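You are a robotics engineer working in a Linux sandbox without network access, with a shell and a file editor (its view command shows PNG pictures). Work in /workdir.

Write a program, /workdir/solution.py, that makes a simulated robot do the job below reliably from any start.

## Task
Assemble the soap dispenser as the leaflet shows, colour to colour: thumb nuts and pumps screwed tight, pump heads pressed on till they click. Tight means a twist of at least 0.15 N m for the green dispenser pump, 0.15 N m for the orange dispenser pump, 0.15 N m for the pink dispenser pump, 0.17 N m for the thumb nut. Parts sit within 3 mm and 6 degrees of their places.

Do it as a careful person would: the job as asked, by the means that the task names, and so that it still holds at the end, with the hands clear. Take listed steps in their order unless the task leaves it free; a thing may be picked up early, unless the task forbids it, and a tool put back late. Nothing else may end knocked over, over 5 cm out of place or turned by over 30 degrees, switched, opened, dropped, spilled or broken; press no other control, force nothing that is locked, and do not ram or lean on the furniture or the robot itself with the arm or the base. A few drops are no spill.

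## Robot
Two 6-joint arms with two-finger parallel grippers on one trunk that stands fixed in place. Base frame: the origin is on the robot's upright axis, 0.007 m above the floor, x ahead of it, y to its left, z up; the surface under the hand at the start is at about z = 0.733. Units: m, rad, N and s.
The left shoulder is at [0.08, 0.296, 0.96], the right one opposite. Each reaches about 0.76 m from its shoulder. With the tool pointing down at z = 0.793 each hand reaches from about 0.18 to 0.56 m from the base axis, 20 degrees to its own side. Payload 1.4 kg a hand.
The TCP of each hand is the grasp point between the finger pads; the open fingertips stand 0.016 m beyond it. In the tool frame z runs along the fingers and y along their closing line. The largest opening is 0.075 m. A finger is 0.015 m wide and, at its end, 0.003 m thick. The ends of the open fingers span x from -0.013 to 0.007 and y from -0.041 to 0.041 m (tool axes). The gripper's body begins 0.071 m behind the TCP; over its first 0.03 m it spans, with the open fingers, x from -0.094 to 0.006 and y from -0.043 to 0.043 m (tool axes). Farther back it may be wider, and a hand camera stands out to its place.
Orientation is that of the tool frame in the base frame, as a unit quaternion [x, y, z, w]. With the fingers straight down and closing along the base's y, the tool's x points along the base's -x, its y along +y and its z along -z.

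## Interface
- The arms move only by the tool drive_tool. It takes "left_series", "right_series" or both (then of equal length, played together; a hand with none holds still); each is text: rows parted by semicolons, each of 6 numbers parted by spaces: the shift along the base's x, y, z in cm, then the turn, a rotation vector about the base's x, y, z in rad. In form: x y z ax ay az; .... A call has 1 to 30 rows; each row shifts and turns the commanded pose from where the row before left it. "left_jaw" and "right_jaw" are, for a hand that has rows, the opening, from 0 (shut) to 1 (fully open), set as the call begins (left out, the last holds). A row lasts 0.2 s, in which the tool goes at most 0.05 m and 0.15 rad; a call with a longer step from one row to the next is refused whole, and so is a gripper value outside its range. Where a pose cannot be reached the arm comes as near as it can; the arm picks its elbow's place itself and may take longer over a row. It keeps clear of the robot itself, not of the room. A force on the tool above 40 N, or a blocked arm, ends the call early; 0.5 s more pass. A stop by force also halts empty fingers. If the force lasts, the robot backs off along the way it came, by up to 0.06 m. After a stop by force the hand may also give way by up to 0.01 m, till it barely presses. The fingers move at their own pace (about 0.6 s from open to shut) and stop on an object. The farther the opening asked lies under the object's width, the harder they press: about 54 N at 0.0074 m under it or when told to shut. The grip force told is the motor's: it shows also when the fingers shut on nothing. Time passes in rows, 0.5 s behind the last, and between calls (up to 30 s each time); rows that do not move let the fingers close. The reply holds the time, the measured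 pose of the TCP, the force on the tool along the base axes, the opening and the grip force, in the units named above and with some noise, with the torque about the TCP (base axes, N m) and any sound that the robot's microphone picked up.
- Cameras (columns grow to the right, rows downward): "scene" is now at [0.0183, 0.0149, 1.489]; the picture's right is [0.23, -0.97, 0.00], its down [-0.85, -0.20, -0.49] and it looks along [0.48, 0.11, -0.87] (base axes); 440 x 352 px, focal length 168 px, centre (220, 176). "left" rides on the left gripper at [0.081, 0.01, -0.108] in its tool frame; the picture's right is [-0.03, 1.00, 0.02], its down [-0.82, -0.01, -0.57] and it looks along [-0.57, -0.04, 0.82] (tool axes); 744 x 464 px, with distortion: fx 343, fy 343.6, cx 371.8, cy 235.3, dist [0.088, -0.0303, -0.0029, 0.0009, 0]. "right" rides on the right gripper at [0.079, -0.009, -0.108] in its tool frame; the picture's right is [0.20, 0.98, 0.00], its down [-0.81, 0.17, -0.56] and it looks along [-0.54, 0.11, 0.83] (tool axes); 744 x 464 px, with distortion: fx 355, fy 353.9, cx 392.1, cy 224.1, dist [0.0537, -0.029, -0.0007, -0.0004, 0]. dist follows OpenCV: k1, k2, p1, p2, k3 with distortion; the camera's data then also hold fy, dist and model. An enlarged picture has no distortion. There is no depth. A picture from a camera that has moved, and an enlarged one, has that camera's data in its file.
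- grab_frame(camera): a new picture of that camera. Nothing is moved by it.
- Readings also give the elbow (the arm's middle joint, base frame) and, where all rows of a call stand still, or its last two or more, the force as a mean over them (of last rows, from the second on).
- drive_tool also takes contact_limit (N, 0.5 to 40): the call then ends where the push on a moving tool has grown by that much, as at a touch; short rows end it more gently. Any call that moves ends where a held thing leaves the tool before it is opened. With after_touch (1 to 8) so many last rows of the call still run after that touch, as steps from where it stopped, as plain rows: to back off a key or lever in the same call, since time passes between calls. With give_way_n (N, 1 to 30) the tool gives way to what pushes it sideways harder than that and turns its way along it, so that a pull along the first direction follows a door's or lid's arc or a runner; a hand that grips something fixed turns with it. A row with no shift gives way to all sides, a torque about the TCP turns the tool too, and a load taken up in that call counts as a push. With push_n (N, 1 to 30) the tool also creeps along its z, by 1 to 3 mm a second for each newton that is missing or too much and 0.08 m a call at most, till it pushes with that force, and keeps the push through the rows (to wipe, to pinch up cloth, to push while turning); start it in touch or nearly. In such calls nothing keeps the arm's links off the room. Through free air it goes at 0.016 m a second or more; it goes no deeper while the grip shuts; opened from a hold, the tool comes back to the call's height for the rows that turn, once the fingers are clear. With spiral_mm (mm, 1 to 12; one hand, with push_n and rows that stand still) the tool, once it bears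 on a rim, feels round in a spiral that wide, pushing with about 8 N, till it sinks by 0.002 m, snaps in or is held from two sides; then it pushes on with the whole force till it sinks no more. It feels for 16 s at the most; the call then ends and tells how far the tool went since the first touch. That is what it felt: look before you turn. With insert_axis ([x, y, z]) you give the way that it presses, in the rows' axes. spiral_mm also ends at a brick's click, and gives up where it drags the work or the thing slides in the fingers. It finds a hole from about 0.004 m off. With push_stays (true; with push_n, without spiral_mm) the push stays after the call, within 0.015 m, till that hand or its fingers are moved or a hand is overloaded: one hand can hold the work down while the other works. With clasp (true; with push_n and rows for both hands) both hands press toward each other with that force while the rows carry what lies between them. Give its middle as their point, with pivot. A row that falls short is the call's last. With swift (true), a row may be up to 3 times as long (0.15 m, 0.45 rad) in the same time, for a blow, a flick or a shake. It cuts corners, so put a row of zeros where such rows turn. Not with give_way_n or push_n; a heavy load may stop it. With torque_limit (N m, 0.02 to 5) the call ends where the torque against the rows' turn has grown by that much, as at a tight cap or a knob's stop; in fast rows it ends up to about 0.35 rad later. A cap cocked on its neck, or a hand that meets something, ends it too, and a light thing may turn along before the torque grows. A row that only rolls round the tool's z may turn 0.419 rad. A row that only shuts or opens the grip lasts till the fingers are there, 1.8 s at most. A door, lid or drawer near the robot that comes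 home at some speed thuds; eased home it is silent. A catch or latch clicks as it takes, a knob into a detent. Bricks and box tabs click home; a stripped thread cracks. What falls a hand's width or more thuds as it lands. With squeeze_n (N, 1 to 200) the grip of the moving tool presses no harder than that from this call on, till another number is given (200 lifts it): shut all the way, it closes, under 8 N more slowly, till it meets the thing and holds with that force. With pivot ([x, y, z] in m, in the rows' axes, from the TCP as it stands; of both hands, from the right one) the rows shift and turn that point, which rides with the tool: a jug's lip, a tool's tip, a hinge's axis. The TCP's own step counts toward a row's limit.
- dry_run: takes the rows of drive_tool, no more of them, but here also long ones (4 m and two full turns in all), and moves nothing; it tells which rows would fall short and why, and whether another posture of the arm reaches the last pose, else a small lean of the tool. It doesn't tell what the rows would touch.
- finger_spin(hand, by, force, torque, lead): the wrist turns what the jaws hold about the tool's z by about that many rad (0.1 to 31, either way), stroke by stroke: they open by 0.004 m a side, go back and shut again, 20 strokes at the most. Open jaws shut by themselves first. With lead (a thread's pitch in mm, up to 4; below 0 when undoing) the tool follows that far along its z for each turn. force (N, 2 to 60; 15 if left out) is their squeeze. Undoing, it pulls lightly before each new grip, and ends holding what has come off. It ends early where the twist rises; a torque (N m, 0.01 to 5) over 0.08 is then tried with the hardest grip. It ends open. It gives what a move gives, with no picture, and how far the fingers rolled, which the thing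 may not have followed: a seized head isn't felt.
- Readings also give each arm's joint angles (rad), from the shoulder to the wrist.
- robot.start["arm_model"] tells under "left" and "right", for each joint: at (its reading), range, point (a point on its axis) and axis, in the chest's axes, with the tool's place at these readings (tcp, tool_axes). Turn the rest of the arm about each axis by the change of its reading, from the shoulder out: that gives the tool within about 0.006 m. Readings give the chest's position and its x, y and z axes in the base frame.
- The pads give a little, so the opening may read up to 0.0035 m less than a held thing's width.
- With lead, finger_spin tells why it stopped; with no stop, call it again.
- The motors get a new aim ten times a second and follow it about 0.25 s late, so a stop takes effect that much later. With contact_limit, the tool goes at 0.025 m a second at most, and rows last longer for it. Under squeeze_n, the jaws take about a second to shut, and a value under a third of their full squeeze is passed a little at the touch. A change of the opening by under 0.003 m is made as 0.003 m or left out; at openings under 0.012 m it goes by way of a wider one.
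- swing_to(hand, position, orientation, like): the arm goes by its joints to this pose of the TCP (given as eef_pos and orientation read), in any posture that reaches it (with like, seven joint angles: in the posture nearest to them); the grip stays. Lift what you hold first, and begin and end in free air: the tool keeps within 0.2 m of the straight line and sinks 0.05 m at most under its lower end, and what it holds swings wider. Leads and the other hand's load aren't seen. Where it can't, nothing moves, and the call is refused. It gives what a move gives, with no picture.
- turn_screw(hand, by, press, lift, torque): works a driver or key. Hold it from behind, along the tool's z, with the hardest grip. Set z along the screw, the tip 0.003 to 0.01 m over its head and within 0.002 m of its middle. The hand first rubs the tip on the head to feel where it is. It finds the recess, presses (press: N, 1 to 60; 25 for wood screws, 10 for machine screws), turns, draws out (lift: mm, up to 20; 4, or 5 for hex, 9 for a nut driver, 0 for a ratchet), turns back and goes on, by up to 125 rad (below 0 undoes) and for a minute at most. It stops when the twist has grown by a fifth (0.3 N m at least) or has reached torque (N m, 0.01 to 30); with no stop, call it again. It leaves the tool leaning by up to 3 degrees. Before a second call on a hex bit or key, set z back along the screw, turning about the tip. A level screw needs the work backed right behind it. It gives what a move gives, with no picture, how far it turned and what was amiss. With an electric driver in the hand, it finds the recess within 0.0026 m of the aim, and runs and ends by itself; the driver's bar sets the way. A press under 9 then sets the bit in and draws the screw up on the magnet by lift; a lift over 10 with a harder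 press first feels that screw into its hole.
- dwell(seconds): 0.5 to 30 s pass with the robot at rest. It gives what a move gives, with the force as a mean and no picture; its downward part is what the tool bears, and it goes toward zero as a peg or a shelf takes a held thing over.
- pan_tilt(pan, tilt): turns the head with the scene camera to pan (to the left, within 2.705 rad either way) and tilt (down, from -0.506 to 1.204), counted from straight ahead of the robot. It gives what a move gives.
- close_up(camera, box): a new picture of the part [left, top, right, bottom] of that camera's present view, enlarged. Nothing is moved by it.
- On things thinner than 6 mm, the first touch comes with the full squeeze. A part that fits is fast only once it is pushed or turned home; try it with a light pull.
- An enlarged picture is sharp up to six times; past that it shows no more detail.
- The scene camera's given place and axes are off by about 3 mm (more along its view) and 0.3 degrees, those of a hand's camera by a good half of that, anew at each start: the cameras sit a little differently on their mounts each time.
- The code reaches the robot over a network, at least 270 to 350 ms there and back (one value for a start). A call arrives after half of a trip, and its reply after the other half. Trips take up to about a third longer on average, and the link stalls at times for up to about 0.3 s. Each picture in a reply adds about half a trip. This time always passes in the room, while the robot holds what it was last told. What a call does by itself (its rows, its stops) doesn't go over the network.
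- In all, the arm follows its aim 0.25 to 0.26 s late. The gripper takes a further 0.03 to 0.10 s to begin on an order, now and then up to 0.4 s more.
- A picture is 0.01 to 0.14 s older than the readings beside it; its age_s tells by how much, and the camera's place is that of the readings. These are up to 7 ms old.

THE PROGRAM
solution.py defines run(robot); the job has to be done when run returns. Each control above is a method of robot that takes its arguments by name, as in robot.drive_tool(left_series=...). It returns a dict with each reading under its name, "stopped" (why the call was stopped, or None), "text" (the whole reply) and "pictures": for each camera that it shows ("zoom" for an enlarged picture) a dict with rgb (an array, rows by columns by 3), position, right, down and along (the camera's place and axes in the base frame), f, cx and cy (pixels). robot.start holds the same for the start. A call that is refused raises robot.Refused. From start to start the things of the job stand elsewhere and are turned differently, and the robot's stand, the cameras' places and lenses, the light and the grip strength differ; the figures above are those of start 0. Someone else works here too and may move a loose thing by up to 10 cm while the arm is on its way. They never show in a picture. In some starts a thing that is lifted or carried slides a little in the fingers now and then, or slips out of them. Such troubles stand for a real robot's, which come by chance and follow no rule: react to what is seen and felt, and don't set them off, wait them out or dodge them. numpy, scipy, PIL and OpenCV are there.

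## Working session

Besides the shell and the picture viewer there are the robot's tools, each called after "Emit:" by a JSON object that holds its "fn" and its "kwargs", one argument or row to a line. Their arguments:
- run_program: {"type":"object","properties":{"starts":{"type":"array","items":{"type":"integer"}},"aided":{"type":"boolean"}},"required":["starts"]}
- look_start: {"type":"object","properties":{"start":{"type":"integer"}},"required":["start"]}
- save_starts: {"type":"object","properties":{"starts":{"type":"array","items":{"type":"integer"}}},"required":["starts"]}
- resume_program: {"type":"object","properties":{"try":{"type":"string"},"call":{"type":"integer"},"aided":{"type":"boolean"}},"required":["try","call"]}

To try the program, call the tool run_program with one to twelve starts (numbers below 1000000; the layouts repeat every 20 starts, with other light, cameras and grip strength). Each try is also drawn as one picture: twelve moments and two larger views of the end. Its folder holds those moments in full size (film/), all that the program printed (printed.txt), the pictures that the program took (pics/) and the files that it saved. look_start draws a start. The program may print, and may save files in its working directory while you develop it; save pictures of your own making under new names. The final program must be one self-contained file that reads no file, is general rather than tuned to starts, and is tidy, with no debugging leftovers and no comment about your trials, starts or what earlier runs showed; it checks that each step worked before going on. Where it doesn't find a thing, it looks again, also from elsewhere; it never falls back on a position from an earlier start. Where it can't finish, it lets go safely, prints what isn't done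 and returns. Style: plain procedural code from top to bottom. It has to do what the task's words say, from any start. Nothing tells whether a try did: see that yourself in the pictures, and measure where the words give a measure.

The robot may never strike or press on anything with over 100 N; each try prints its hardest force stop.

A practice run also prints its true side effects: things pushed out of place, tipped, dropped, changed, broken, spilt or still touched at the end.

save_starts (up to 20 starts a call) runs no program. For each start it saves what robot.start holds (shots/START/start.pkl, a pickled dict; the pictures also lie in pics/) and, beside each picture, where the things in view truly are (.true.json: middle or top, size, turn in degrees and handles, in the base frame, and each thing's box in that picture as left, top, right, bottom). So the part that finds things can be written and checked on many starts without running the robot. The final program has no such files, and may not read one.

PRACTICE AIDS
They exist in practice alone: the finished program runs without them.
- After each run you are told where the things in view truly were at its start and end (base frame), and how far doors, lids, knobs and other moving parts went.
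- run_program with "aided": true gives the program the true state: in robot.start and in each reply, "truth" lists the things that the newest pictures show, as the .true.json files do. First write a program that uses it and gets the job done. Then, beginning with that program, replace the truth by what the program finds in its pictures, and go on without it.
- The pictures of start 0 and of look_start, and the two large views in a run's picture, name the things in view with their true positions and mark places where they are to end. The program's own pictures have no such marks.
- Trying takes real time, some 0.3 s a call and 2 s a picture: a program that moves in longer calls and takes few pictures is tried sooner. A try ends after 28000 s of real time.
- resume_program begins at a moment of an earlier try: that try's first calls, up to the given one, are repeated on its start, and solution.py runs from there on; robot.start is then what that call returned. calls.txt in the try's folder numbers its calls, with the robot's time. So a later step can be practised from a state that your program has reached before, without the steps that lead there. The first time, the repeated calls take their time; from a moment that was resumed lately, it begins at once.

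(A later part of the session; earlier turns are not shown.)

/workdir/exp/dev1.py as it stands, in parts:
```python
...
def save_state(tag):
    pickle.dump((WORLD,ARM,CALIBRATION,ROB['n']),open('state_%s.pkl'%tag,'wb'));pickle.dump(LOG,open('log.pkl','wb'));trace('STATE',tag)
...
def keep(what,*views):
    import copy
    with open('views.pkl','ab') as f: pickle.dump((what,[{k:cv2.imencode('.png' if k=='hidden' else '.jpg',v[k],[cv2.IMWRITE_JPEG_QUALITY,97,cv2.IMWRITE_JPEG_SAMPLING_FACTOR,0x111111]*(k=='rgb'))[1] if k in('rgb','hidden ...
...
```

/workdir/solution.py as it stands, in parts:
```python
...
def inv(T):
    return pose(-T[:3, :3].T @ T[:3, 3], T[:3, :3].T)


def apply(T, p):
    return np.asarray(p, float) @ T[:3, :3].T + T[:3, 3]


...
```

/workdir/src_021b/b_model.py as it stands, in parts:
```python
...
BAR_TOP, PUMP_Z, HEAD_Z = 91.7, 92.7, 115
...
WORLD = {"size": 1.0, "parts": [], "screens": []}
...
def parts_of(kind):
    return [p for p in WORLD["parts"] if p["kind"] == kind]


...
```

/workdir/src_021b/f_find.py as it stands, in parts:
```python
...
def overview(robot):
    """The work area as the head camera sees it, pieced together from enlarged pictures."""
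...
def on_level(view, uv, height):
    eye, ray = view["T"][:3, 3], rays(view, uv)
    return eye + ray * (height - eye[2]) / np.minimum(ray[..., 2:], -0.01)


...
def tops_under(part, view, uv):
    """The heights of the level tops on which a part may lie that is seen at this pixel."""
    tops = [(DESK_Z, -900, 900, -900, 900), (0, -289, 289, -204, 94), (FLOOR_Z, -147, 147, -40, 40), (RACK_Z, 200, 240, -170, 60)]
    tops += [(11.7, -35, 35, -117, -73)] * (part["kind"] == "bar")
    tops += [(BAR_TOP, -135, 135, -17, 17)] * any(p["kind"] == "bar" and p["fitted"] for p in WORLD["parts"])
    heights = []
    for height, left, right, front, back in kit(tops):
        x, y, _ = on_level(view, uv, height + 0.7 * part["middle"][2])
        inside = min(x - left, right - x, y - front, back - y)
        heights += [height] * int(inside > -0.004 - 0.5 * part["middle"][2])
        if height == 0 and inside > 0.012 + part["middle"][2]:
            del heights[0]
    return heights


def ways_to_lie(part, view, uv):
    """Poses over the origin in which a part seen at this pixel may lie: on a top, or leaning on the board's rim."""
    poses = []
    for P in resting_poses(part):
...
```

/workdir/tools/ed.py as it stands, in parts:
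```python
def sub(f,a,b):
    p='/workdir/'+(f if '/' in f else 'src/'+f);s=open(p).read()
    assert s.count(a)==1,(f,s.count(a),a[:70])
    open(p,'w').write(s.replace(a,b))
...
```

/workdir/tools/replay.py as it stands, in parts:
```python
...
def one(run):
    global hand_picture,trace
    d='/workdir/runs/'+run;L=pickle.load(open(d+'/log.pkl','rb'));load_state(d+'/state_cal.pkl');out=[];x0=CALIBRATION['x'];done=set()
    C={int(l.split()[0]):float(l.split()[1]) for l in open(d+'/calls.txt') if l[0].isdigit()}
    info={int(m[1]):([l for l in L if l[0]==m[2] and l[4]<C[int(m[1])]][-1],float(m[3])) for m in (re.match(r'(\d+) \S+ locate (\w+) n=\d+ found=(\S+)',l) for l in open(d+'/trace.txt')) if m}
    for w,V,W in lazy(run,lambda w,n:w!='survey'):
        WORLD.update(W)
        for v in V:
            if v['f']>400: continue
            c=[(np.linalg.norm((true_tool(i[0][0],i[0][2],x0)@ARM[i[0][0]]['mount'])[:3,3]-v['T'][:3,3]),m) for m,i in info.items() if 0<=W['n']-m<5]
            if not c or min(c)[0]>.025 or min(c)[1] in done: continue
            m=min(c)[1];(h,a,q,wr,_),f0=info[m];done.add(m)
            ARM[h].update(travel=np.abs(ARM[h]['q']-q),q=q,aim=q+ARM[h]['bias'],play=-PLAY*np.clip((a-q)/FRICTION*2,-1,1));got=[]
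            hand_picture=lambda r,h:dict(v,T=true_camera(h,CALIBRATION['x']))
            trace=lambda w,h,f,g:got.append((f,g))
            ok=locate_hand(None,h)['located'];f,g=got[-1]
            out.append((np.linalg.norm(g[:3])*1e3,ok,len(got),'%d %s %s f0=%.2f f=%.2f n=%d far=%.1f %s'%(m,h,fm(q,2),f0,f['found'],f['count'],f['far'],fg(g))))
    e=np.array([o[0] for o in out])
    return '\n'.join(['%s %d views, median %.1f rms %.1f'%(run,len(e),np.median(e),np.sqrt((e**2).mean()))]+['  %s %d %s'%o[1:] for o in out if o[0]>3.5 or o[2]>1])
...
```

```bash
cd /workdir/tools; sed -i 's/    global hand_picture,trace/    import dv/; s/^            hand_picture=/            dv.hand_picture=/; s/^            trace=/            dv.trace=/' replay.py; time python3 replay.py 021_start209 019_start114 021_start208 019_start109
```

```text
021_start209 197 views, median 0.6 rms 1.6
  False 2 63 right [ 1.21 0.74 -0.46 1.06 0.45 -1.19] f0=0.73 f=0.67 n=15 far=0.1 [ 0.5 -0.1 -0.2][-0.1 -0. -0.1]
  True 1 70 left [-0.28 1.17 -0.97 1.25 0.33 1.76] f0=0.32 f=0.69 n=631 far=3.0 [ 11.4 -13.5 -4.3][-0.2 -0.1 -2. ]
  False 2 130 left [-0.34 0.54 0.16 1.4 -0.06 -0.1 ] f0=0.78 f=0.80 n=59 far=0.2 [ 0. 0.2 -0.1][0.1 0.1 0.1]
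  False 2 187 left [-0.33 0.53 0.18 1.39 -0.06 -0.1 ] f0=0.79 f=0.84 n=58 far=0.1 [ 0.1 0. -0.1][0. 0. 0.]
  False 2 401 right [ 1.15 1.01 -0.68 1.18 0.63 1.59] f0=0.55 f=0.56 n=55 far=0.2 [ 0.1 -0.3 -0.6][-0.2 -0.1 0. ]
  False 2 436 right [ 1.23 0.77 -0.47 1.03 0.45 -1.17] f0=0.00 f=0.00 n=0 far=0.0 [0. 0. 0.][0. 0. 0.]
  False 2 489 right [ 1.23 0.76 -0.44 1.02 0.45 -1.17] f0=0.00 f=0.00 n=0 far=0.0 [0. 0. 0.][0. 0. 0.]
  False 2 543 right [ 1.23 0.76 -0.44 1.02 0.45 -1.17] f0=0.00 f=0.00 n=0 far=0.0 [0. 0. 0.][0. 0. 0.]
  False 2 599 right [ 1.23 0.77 -0.46 1.03 0.45 -1.16] f0=0.00 f=0.00 n=0 far=0.0 [0. 0. 0.][0. 0. 0.]
  False 2 653 right [ 1.23 0.76 -0.45 1.03 0.45 -1.17] f0=0.76 f=0.78 n=51 far=0.1 [ 0.3 0. -0.1][-0. -0. -0.]
  False 2 708 right [ 1.23 0.76 -0.44 1.02 0.45 -1.16] f0=0.00 f=0.00 n=0 far=0.0 [0. 0. 0.][0. 0. 0.]
  False 2 762 right [ 1.23 0.77 -0.46 1.03 0.45 -1.18] f0=0.00 f=0.00 n=0 far=0.0 [0. 0. 0.][0. 0. 0.]
  False 2 817 right [ 1.23 0.76 -0.43 1.01 0.45 -1.16] f0=0.00 f=0.84 n=51 far=0.1 [ 0.7 -0.1 -0.3][-0.1 -0.1 -0.1]
019_start114 281 views, median 0.7 rms 1.2
  True 1 32 left [-0.29 1.17 -0.97 1.04 -0.28 0.57] f0=0.27 f=0.63 n=997 far=1.9 [-5. 10. -2.9][-0.1 0.2 1. ]
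  False 2 95 right [ 1.21 0.76 -0.51 1.27 0.43 -1.49] f0=1.00 f=1.00 n=31 far=0.1 [ 0.3 0.3 -0. ][ 0. 0. -0.1]
  False 2 207 left [ 0.23 0.58 0.11 0.77 0.04 -0.36] f0=0.44 f=0.35 n=31 far=0.1 [ 0.1 -0.3 -0.1][-0.1 0. -0.1]
  False 2 210 left [ 0.23 0.64 0.16 0.68 0.04 -0.36] f0=0.38 f=0.38 n=34 far=0.2 [ 0.6 -0.4 0. ][-0. -0. -0.2]
  False 2 216 left [ 0.23 0.63 0.12 0.72 0.04 -0.36] f0=0.35 f=0.39 n=31 far=0.0 [-0.1 -0.1 -0.1][-0. 0. -0.]
021_start208 338 views, median 0.5 rms 0.8
  False 2 141 left [ 0.28 -0.02 0.8 0.3 0.03 -0.06] f0=0.96 f=0.96 n=45 far=0.1 [ 0. -0.1 -0. ][-0.1 -0. 0.1]
  False 2 160 right [ 1.13 0.72 -0.52 1.02 0.51 -0.92] f0=0.82 f=0.89 n=55 far=0.1 [0.4 0. 0. ][ 0. -0.1 0. ]
  False 2 234 left [-0.47 0.48 0.38 1.4 -0.18 -0.22] f0=0.92 f=0.92 n=26 far=0.1 [-0. 0. -0.1][ 0. -0. -0.1]
  False 2 259 right [ 1.04 0.57 -0.11 0.72 0.66 -0.96] f0=0.78 f=0.78 n=55 far=0.2 [ 0.3 -0.1 -0.5][-0. -0.1 0. ]
  False 2 285 left [ 0.29 -0.02 0.8 0.31 0.03 -0.06] f0=0.94 f=0.94 n=47 far=0.1 [0.2 0.1 0.1][ 0. -0.1 0.1]
  False 2 304 right [ 1.13 0.72 -0.51 1.02 0.51 -0.92] f0=0.84 f=0.84 n=55 far=0.2 [-0. -0.4 -0.2][-0.1 -0.1 0.1]
  False 2 463 left [-0.1 0.32 0.65 1.33 -0.09 -0.14] f0=0.65 f=0.65 n=43 far=0.1 [ 0. 0.1 -0.1][ 0.1 -0.1 -0.1]
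  False 2 494 left [ 0.28 -0.01 0.79 0.3 0.04 -0.06] f0=0.95 f=0.95 n=43 far=0.1 [0.2 0. 0.1][-0. -0.1 0. ]
  False 2 513 right [ 1.13 0.73 -0.54 1.03 0.51 -0.92] f0=0.84 f=0.85 n=55 far=0.2 [ 1. -0.3 -0.1][-0.1 -0.1 -0.1]
  False 2 578 left [ 0.35 0.08 0.85 0.29 0.18 -0.48] f0=0.69 f=0.69 n=45 far=0.3 [ 0.2 -0.7 -0. ][-0.2 0.1 -0.2]
  False 2 581 left [ 0.36 0.19 0.88 0.16 0.18 -0.48] f0=0.73 f=0.73 n=48 far=0.2 [ 0.5 -0.1 0.3][-0. 0. -0.1]
  False 2 587 left [ 0.37 0.17 0.83 0.24 0.18 -0.46] f0=0.76 f=0.76 n=37 far=0.2 [ 0.2 -0.3 0.1][-0. 0. -0.2]
  False 2 626 right [ 0.63 0.76 0.34 -1.02 0.02 0.01] f0=0.71 f=0.93 n=55 far=1.7 [-3.1 -3.2 0.5][-0.1 0.3 0. ]
  False 2 652 right [ 0.67 0.7 0.44 -1.06 -0.09 0.05] f0=0.71 f=0.81 n=52 far=1.3 [-1.1 -2.7 0.3][-0. 0.3 -0.3]
  False 2 824 left [-0.63 0.03 0.69 1.23 -0.17 -0.41] f0=0.55 f=0.55 n=31 far=0.1 [-0. 0.1 -0. ][ 0. -0.1 -0.1]
  False 2 882 left [-0.63 0.04 0.69 1.23 -0.17 -0.41] f0=0.48 f=0.48 n=23 far=0.2 [ 0. 0.1 -0. ][ 0.1 -0.1 -0.1]
  False 2 947 left [-0.63 0.04 0.7 1.23 -0.17 -0.41] f0=0.52 f=0.48 n=21 far=0.2 [0.2 0. 0. ][ 0. -0.1 0.1]
  False 2 1019 left [-0.63 0.04 0.69 1.24 -0.18 -0.41] f0=0.50 f=0.50 n=24 far=0.3 [0. 0.2 0. ][ 0.2 -0.1 -0.1]
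  False 2 1047 right [ 1.16 0.99 -0.91 1.27 0.57 -1.18] f0=1.00 f=1.00 n=55 far=0.1 [ 0. -0.1 -0. ][-0. -0.1 0. ]
  False 2 1085 left [-0.63 0.03 0.69 1.23 -0.17 -0.41] f0=0.45 f=0.45 n=29 far=0.1 [ 0. 0.1 -0. ][ 0.1 -0.1 -0.1]
  False 2 1140 left [-0.63 0.03 0.69 1.24 -0.18 -0.41] f0=0.50 f=0.50 n=24 far=0.2 [0. 0.1 0. ][ 0.1 -0.1 -0.1]
  False 2 1215 left [-0.55 0.17 0.69 1.25 -0.18 -0.31] f0=0.53 f=0.53 n=15 far=0.1 [-0.1 0. -0. ][ 0. -0. -0.1]
  False 2 1276 left [-0.63 0.04 0.69 1.23 -0.17 -0.41] f0=0.44 f=0.48 n=25 far=0.2 [-0.2 0. -0. ][ 0. 0. -0.2]
019_start109 272 views, median 0.8 rms 1.1
  True 1 224 left [-0.14 1.13 -1.02 1.24 -0.4 -1.8 ] f0=0.18 f=0.54 n=980 far=2.6 [-1.3 1.1 -3.1][0.1 0.4 0.1]
  True 1 306 right [ 0.54 1.12 -0.94 0.75 0.21 -0.26] f0=0.79 f=0.79 n=1352 far=1.6 [-0.6 2.7 -5.5][-0.2 0. 0.1]
  False 2 569 left [-0.15 0.02 0.97 0.63 0.11 0.57] f0=0.53 f=0.52 n=48 far=0.3 [0.3 0.4 0.3][ 0.2 -0.2 0.1]
  False 2 1109 left [-0.03 0.66 0.44 1.16 -0.05 -0.05] f0=0.74 f=0.74 n=58 far=0.3 [-0.4 -0.1 -0.1][-0.1 0.2 -0.2]
  False 2 1171 right [ 1.09 0.99 -0.66 1.27 0.77 -1.63] f0=0.00 f=0.00 n=0 far=0.0 [0. 0. 0.][0. 0. 0.]
  False 2 1283 right [ 1.13 0.63 -0.17 0.88 0.61 -1.26] f0=0.00 f=0.00 n=0 far=0.0 [0. 0. 0.][0. 0. 0.]
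real	2m31.315s
user	4m55.674s
sys	0m1.964s
```

```bash
cd /workdir; cat src/h_job.py
```

```text
# ---------------------------------------------------------------- fitting parts

STEPS = ("bottle", "bar", "nut", "pump", "head")
PITCHES = {"nut": 0.001, "pump": 0.003}
TIGHT = 0.17


def counterpart(part):
    below = {"pump": "bottle", "head": "pump"}.get(part["kind"])
    return next((p for p in parts_of(below) if p["paint"] == part["paint"]), None)


def centred(part, seat):
    """The seat moved over the part's counterpart, which has some play in its pocket."""
    below = counterpart(part)
    return seat if below is None else shifted(seat, (below["T"] - seat)[:3, 3] * [1, 1, 0])


def seat_under(part):
    """The seat on which the part rests upright, turned as the part is if its shape allows that; or None."""
    for seat in seats_of(part):
        off = (part["T"] - seat)[:3, 3]
        if np.hypot(*off[:2]) < 0.0035 and -0.003 < off[2] < kit(DROPS[part["kind"]][1] + 2.5) and part["T"][2, 2] > 0.99:
            return seat @ spin(np.pi * (part["T"][0, 0] < 0 and part["kind"] != "head"))
    return None


def confirm_seated(robot, hand, part, seat):
    """Look at a part that has been left on its seat and return its height over it."""
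    confirm(robot, hand, part, without_spin(part, spread([0.0007, 0.0007, 0.002], [0.5, 0.5, 2])))
    part["fitted"] = seat_under(part) is not None
    require(part["fitted"], "it doesn't sit on its seat")
    return part["T"][2, 3] - seat[2, 3]


def check_pair(robot, hand, seat):
    """Measure the held part and the counterpart under it; returns the seat as it then stands."""
    part = ARM[hand]["held"]
    views, below = check_in_hand(robot, hand), counterpart(part)
    if below is not None:
        before = below["T"]
        below["T"] = shifted(below["T"], (seat - below["T"])[:3, 3] * [0.5, 0.5, 0])
        fit = align(views, bodies(), [index_of(below)], [below], middle_of(below), spread(0.0007, 0)[:, :2])
        trace("below", below, fit, gap(before, below["T"]))
    return centred(part, seat)


def round_about(attempt, step):
    """Level offsets that cover a widening patch."""
    return step * np.sqrt(attempt) * np.array([np.cos(2.4 * attempt), np.sin(2.4 * attempt), 0])


def lower_into(robot, hand, seat, rim, points):
    """Lower the held part till its points have passed a rim that high over its seat, trying round about where it catches."""
    part = ARM[hand]["held"]
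    for attempt in range(10):
        slide(robot, hand, holding_at(hand, shifted(centred(part, seat), (rim + 0.007) * UP)), 0.004)
        P, aside = check_pair(robot, hand, seat), round_about(attempt, 0.0009)
        above, inside = (shifted(P, aside + (rim + height) * UP) for height in (0.005, -0.012))
        settle(robot, hand, holding_at(hand, above), points=apply(above, points), upright=0.2)
        for shaken in (False, True):
            if shaken:
                shake(robot, hand, holding_at(hand, shifted(inside, -0.003 * UP)))
            else:
                slide(robot, hand, holding_at(hand, inside), 0.003)
            show(hand, part, P, "lower %d" % attempt)
            off = apply(part["T"], points) - apply(P, points)
            if off[:, 2].max() < rim - 0.005 and np.linalg.norm(off[:, :2], axis=1).max() < 0.0045:
                return True
    return False


def engage(robot, hand, seat):
    """Peck with the held part till it drops over the rim of its counterpart, leading each peck by the earlier misses."""
    part, lead = ARM[hand]["held"], np.zeros(3)
    rim, rest = kit(DROPS[part["kind"]])
    slide(robot, hand, holding_at(hand, shifted(centred(part, seat), (rim + 0.005) * UP)), 0.004)
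    P = check_pair(robot, hand, seat)
    for attempt in range(9):
        target = shifted(P, round_about(max(attempt - 1, 0), 0.0007) + rim * UP)
        for _ in range(4):
            peck(robot, hand, holding_at(hand, shifted(target, lead)))
            off = gap(target, part["T"])[:3]
            show(hand, part, P, "peck %d %s" % (attempt, fm(lead[:2] * 1000)))
            if off[2] < (rest - rim) / 2:
                break
            lead = np.clip(lead - off * [0.5, 0.5, 0], -0.004, 0.004)
        P = check_pair(robot, hand, seat)
        off = gap(P, part["T"])
        trace("engaged?", fg(off))
        if off[2] < (rim + rest) / 2 and np.hypot(*off[:2]) < 0.0025:
            return True
    return False


def press_home(robot, hand, seat, most):
    """Press the held head down harder and harder, unless it starts to slip aside; True once it has clicked."""
    part, q = ARM[hand]["held"], joints(hand)
    start = part["T"]
    for force in range(6, most + 1, 3):
        push(robot, hand, q + strain(hand, q, -force * UP), 2)
        show(hand, part, seat, "press %d" % force)
        clicked = "snap" in ARM[hand]["said"] or "click" in ARM[hand]["said"]
        if clicked or np.hypot(*gap(start, part["T"])[:2]) > 0.004 or np.linalg.norm(ARM[hand]["wrench"][:3]) > 32:
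            break
    push(robot, hand, joints(hand), 5)
    if not clicked:
        check_in_hand(robot, hand)
    return clicked or seat_under(part) is not None and part["T"][2, 3] < seat[2, 3] + 0.003


def put_on_seat(robot, hand, seat):
    part = ARM[hand]["held"]
    kind, (rim, rest) = part["kind"], kit(DROPS[part["kind"]])
    require(carry_over(robot, hand, seat, RISES[kind], True), "it has slid too far in the fingers")
    if kind in ("bottle", "bar"):
        points = kit([[-POST_X, 0, 0], [POST_X, 0, 0]]) if kind == "bar" else np.zeros((1, 3))
        require(lower_into(robot, hand, seat, rim, points), "it doesn't go into its seat")
        for _ in range(3):
            slide(robot, hand, holding_at(hand, shifted(seat, -0.003 * UP)), 0.004)
            show(hand, part, seat, "down")
            if apply(part["T"], points)[:, 2].max() < seat[2, 3] + 0.002:
                break
            shake(robot, hand, holding_at(hand, shifted(seat, -0.003 * UP)))
    else:
        require(kind != "pump" or lower_into(robot, hand, seat, kit(52), kit([[0, 0, -43]])), "its tube misses the neck")
        require(engage(robot, hand, seat), "it doesn't go onto its seat")
    if kind == "head":
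        require(press_home(robot, hand, seat, 27) or engage(robot, hand, seat) and press_home(robot, hand, seat, 36),
                "it doesn't click")
        rest = 0
    part["T"] = part["last"] = shifted(centred(part, seat), rest * UP)
    part["turned"] = 0
    let_go(robot, hand, part)
    confirm_seated(robot, hand, part, seat)


def turn_by_strokes(robot, part, angle, whim):
    """Turn a part on its thread, clockwise for a negative angle. Returns its height, and whether it came up tight.

    Once a quick, light stroke meets resistance, two slow ones with the full grip have to be stopped at once as well."""
    seat = centred(part, seat_under(part))
    strokes = plan_strokes(part, seat, 0.012, whim)
    require(strokes is not None, "no hand can turn it")
    hand, G, width, sweep = strokes
    way, top = np.sign(angle), kit(DROPS[part["kind"]][1])
    G = spin(-sweep * (way > 0)) @ G
    opening = come_near(robot, hand, part, pose(part["T"][:3, 3]) @ G, width)
    height, axis = confirm_seated(robot, hand, part, seat), pose(seat[:3, 3])
    turned, stops, twist, short = 0, 0, 2 * TIGHT, min(sweep, 0.6)
    T = shifted(axis, np.clip(height, 0, top) * UP) @ G
    slide(robot, hand, way_out(hand, T, opening)[0], jaw=opening)
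    slide(robot, hand, T, 0.005)
    for _ in range(int(abs(angle) / sweep) + 14):
        require(settle(robot, hand, T, 0.0012 if stops else 0.0022, upright=1) < 0.005, "the hand doesn't get round it")
        grip(robot, hand, part, width, 200 if stops or way > 0 else 32)
        start = tool(hand)
        if stops:
            swing(robot, hand, start, axis, -short, step=0.04, torque_limit=twist)
        else:
            swing(robot, hand, start, axis, way * sweep, -2 * way, torque_limit=0.2 if way < 0 else 1.0)
        stopped, done = way < 0 and "torque" in ARM[hand]["stop"], (way * gap(start, tool(hand))[5] + 0.5) % (2 * np.pi) - 0.5
        twist = max(twist - 0.03 * (stops > 0 and done > 0.33), 1.4 * TIGHT)
        turned, stops = turned + done, stopped * (stops * (done < 0.33) + 1)
        part["turned"] -= way * done
        height = np.clip(height + way * PITCHES[part["kind"]] * done / (2 * np.pi), 0, top)
        trace("stroke", stops, np.degrees(done), np.degrees(turned), fg(gap(T, start)), fg(gap(swung(T, axis, way * done), tool(hand))), ROB.get("Mz"), truth_of(part))
        if stops == 3 or turned > abs(angle):
            break
        here = swung(T, axis, way * done)
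        T = shifted(axis, height * UP) @ spin(-min(sweep - short, 0.7) * (stops == 2)) @ G
        set_jaw(robot, hand, opening)
        back = (-way * gap(here, T)[5] + 1) % (2 * np.pi) - 1
        swing(robot, hand, swung(T, axis, way * back), axis, -way * back)
    part["T"] = shifted(seat, height * UP)
    let_go(robot, hand, part)
    return confirm_seated(robot, hand, part, seat), stops == 3


def screw_tight(robot, part, whim):
    thread = 2 * np.pi * kit(DROPS[part["kind"]][1]) / PITCHES[part["kind"]]
    height, tight = turn_by_strokes(robot, part, -1.2 * thread - 8, whim)
    if tight and height > 0.0028 and part["turned"] < 0.65 * thread:
        turn_by_strokes(robot, part, thread - 2 * np.pi * height / PITCHES[part["kind"]] + 5, whim)
        part["fitted"] = False
        raise RuntimeError("it jammed above its seat")
    require(tight, "it doesn't come up tight")


def move_on(robot, part, whim, direct=True):
    """Pick a part up and put it on its seat, or down on the way there for another grasp."""
    hand, G, width, place, is_seat = choose_move(part, whim, direct)
    trace("do", part["name"], hand, is_seat, "lean", np.degrees(np.arctan2(-G[2, 0], -G[2, 2])), mine(dict(part, T=place)))
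    tilting = rights_itself(part)
    pick_up(robot, hand, part, G, width)
    if is_seat:
        put_on_seat(robot, hand, place)
    else:
        put_down(robot, hand, place, tilting)


def is_home(part):
    """Whether a part rests where it belongs; a head has to be down on its pump as well."""
    seat = seat_under(part)
    if seat is None or part["kind"] in PITCHES:
        return seat is not None
    off = gap(seat, part["T"])
    return off[2] < 0.003 and (abs(off[5]) < 0.09 or part["kind"] == "head")


def fit_part(robot, part, whim):
    for _ in range(6):
        if not part["fitted"]:
            require(locate(robot, part), "it isn't to be found")
            part["fitted"] = is_home(part)
        if not part["fitted"]:
            move_on(robot, part, whim)
    part["fitted"] = part["fitted"] and is_home(part)
    require(part["fitted"], "it hasn't reached its seat")
    if part["kind"] in PITCHES:
        screw_tight(robot, part, whim)
    seat = seat_under(part)
    part.update(T=pose([*part["T"][:2, 3], seat[2, 3]]) @ spin(rotvec(part["T"][:3, :3])[2]), done=True, landmark=True)


def fetch_early(robot, part, whim):
    """Bring a small part out to the front if the growing assembly would shut it in."""
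    for looked in (False, True):
        if part["T"] is None or looked:
            require(locate(robot, part), "it isn't to be found")
        earlier = [dict(p, T=seat) for p in WORLD["parts"] if STEPS.index(p["kind"]) < STEPS.index(part["kind"])
                   for seat in seats_of(p)]
        loose = WORLD["parts"]
        now = taking_costs(part).min()
        WORLD["parts"] = earlier + [part]
        later = taking_costs(part).min()
        WORLD["parts"] = loose
        trace("early", part["name"], now, later)
        if later < now + 3:
            return
    move_on(robot, part, whim, direct=False)


# ---------------------------------------------------------------- the job

def stand_back(robot):
    """Lay aside what the hands hold and take the arms out of the way."""
    for hand, arm in sorted(ARM.items(), key=lambda item: item[1]["held"] is not None):
        for attempt in range(3 * ("rest" in arm)):
            try:
                if arm["held"] is not None and attempt < 2:
                    lay_aside(robot, hand)
                elif arm["jaw"] < 0.001 or clearance(hand, joints(hand)[None], obstacles())[0] < 0.012:
                    let_go(robot, hand, arm["held"])
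                if park(robot, hand):
                    break
                slide(robot, hand, stepped_clear(hand, tool(hand), 0.03 * UP, arm["opening"]))
            except (RuntimeError, robot.Refused) as trouble:
                print("Standing back:", trouble)
                trace("TROUBLE standing back", trouble)


def work_through(robot, parts, action, patience):
    """Do an action to each of the parts, the hindmost first, and come back to those that give trouble."""
    troubles = {id(part): 0 for part in parts}
    while parts and min(troubles[id(p)] for p in parts) < patience:
        part = min(parts, key=lambda p: (troubles[id(p)] // 2, 1 if p["T"] is None else -p["T"][1, 3]))
        try:
            action(robot, part, 0.4 * max(troubles[id(part)] - 1, 0))
            parts = [p for p in parts if p is not part]
            save_state(action.__name__[:3] + "_" + part["name"].replace(" ", "_") + str(len(parts)))
        except (RuntimeError, robot.Refused) as trouble:
            print("Trouble with the %s: %s" % (part["name"], trouble))
            trace("TROUBLE", part["name"], trouble)
            troubles[id(part)] += 1
            stand_back(robot)
            survey(robot)
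    return not parts


def run(robot):
    robot = Spy(robot); tie_truth(robot)
    wake(robot)
    try:
        get_bearings(robot)
        for hand in reversed(HANDS):
            park(robot, other_hand(hand))
            require(calibrate(robot, hand), "the %s hand can't make out the board" % hand)
        save_state("cal")
        work_through(robot, parts_of("nut") + parts_of("head"), fetch_early, 3)
        for kind in STEPS:
            require(work_through(robot, parts_of(kind), fit_part, 9), "not every %s could be fitted" % kind)
    except (RuntimeError, robot.Refused) as trouble:
        print("Stopped:", trouble)
    stand_back(robot)
    undone = [p["name"] for p in WORLD["parts"] if not p["done"]] if WORLD["parts"] else ["everything"]
    print("Not done: " + ", ".join(undone) if undone else "The dispenser is assembled.")
    save_state("end")
```

```bash
cd /workdir/tools; grep -n "BAR_TOP\|SHOULDER_Z" ../src/b_model.py | cut -c1-200; python3 - <<'E'
from ed import *
sub('f_find.py','''    tops += [(BAR_TOP, -135, 135, -17, 17)] * any(p["kind"] == "bar" and p["fitted"] for p in WORLD["parts"])
''','')
sub('f_find.py','''            del heights[0]
    return heights''','''            del heights[0]
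    for bar in parts_of("bar"):
        if bar is not part and bar["T"] is not None:
            height = apply(bar["T"], bar["outline"])[:, 2].max()
            spot = apply(inv(bar["T"]), on_level(view, uv, height + 0.7 * part["middle"][2]))
            heights += [height] * int((np.abs(spot) - bar["outline"].max(0))[:2].max() < 0.004 + 0.5 * part["middle"][2])
    return heights''')
sub('h_job.py','''    save_state("end")''','''    save_state("end"); keep("final", overview(robot))''')
E
grep -n BAR_TOP ../src/*.py | cut -c1-150; python3 reg.py '019*' | tail -12 | cut -c1-200; python3 dry.py 14 | tail -2 | cut -c1-300; cd ..; cat src/*.py exp/dev1.py > solution.py; python3 -m py_compile solution.py
```

```text
10:POCKET_PITCH, POST_X, FLOOR_Z, SHOULDER_Z, STUD_Z, RACK_X, RACK_Z, DESK_Z = 66, 120, 3.5, 83.8, 101.5, 220, 53.8, -12.5
11:BAR_TOP, PUMP_Z, HEAD_Z = 91.7, 92.7, 115
93:        rows += [rod(CHROME, s * POST_X, 0, (FLOOR_Z, SHOULDER_Z), 6), rod(CHROME, s * POST_X, 0, (SHOULDER_Z, STUD_Z), 2.8),
130:    height = {"bottle": FLOOR_Z, "bar": SHOULDER_Z, "nut": BAR_TOP, "pump": PUMP_Z, "head": HEAD_Z}[part["kind"]]
../src/b_model.py:11:BAR_TOP, PUMP_Z, HEAD_Z = 91.7, 92.7, 115
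../src/b_model.py:130:    height = {"bottle": FLOOR_Z, "bar": SHOULDER_Z, "nut": BAR_TOP, "pump": PUMP_Z, "head": HEAD_Z}[part["kind"]]
130 checked
101 11 survey orange head sure=0 [ 4.5 69.7 8.8] yaw -41 tilt 90.0 TRUE [ 4. 65. 10.] yaw -90 tilt 0
109 11 survey orange head sure=0 [-216.4 -162.3 10.3] yaw 63 tilt 180.0 TRUE [-216. -162.3 9.8] yaw -107 tilt 0
109 11 survey nut sure=0 
109 227 pink b pink bottle sure=0 [69.8 0.4 48.9] yaw -4 tilt 0.0 TRUE [65.3 -2.7 54. ] yaw -1 tilt 4
109 280 pink b pink bottle sure=0 [72.2 -1.3 48.8] yaw -2 tilt 0.0 TRUE [65.3 -2.7 54. ] yaw -1 tilt 4
114 9 survey nut sure=0 [51.1 99.2 0.3] yaw 71 tilt 78.1 TRUE [ 48.9 101.6 1. ] yaw -164 tilt 38
114 34 nut nut sure=0 [115.1 1.5 101.6] yaw 0 tilt 0.0 TRUE [167.7 -40.8 8. ] yaw -159 tilt 0
114 41 nut nut sure=0 [49.8 98.9 -0.9] yaw 78 tilt 83.7 TRUE [ 48.9 101.6 1. ] yaw -164 tilt 38
  pink head left lean 10 2.0 3.3 via [-215. 18.2 9.9] yaw -105 tilt 0.0
The dispenser is assembled.
Traceback (most recent call last):
  File "/workdir/tools/dry.py", line 48, in <module>
    setup(n);t=time.time();print('==',n,len(WORLD['parts']));dv.run(R());print('  watch',*S.pop('watch',[]),'calls',S['n'],'%.0fs'%(time.time()-t),flush=True)
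                                                             ~~~~~~^^^^^
  File "<string>", line 2327, in run
  File "<string>", line 1406, in overview
KeyError: 'lens'
```

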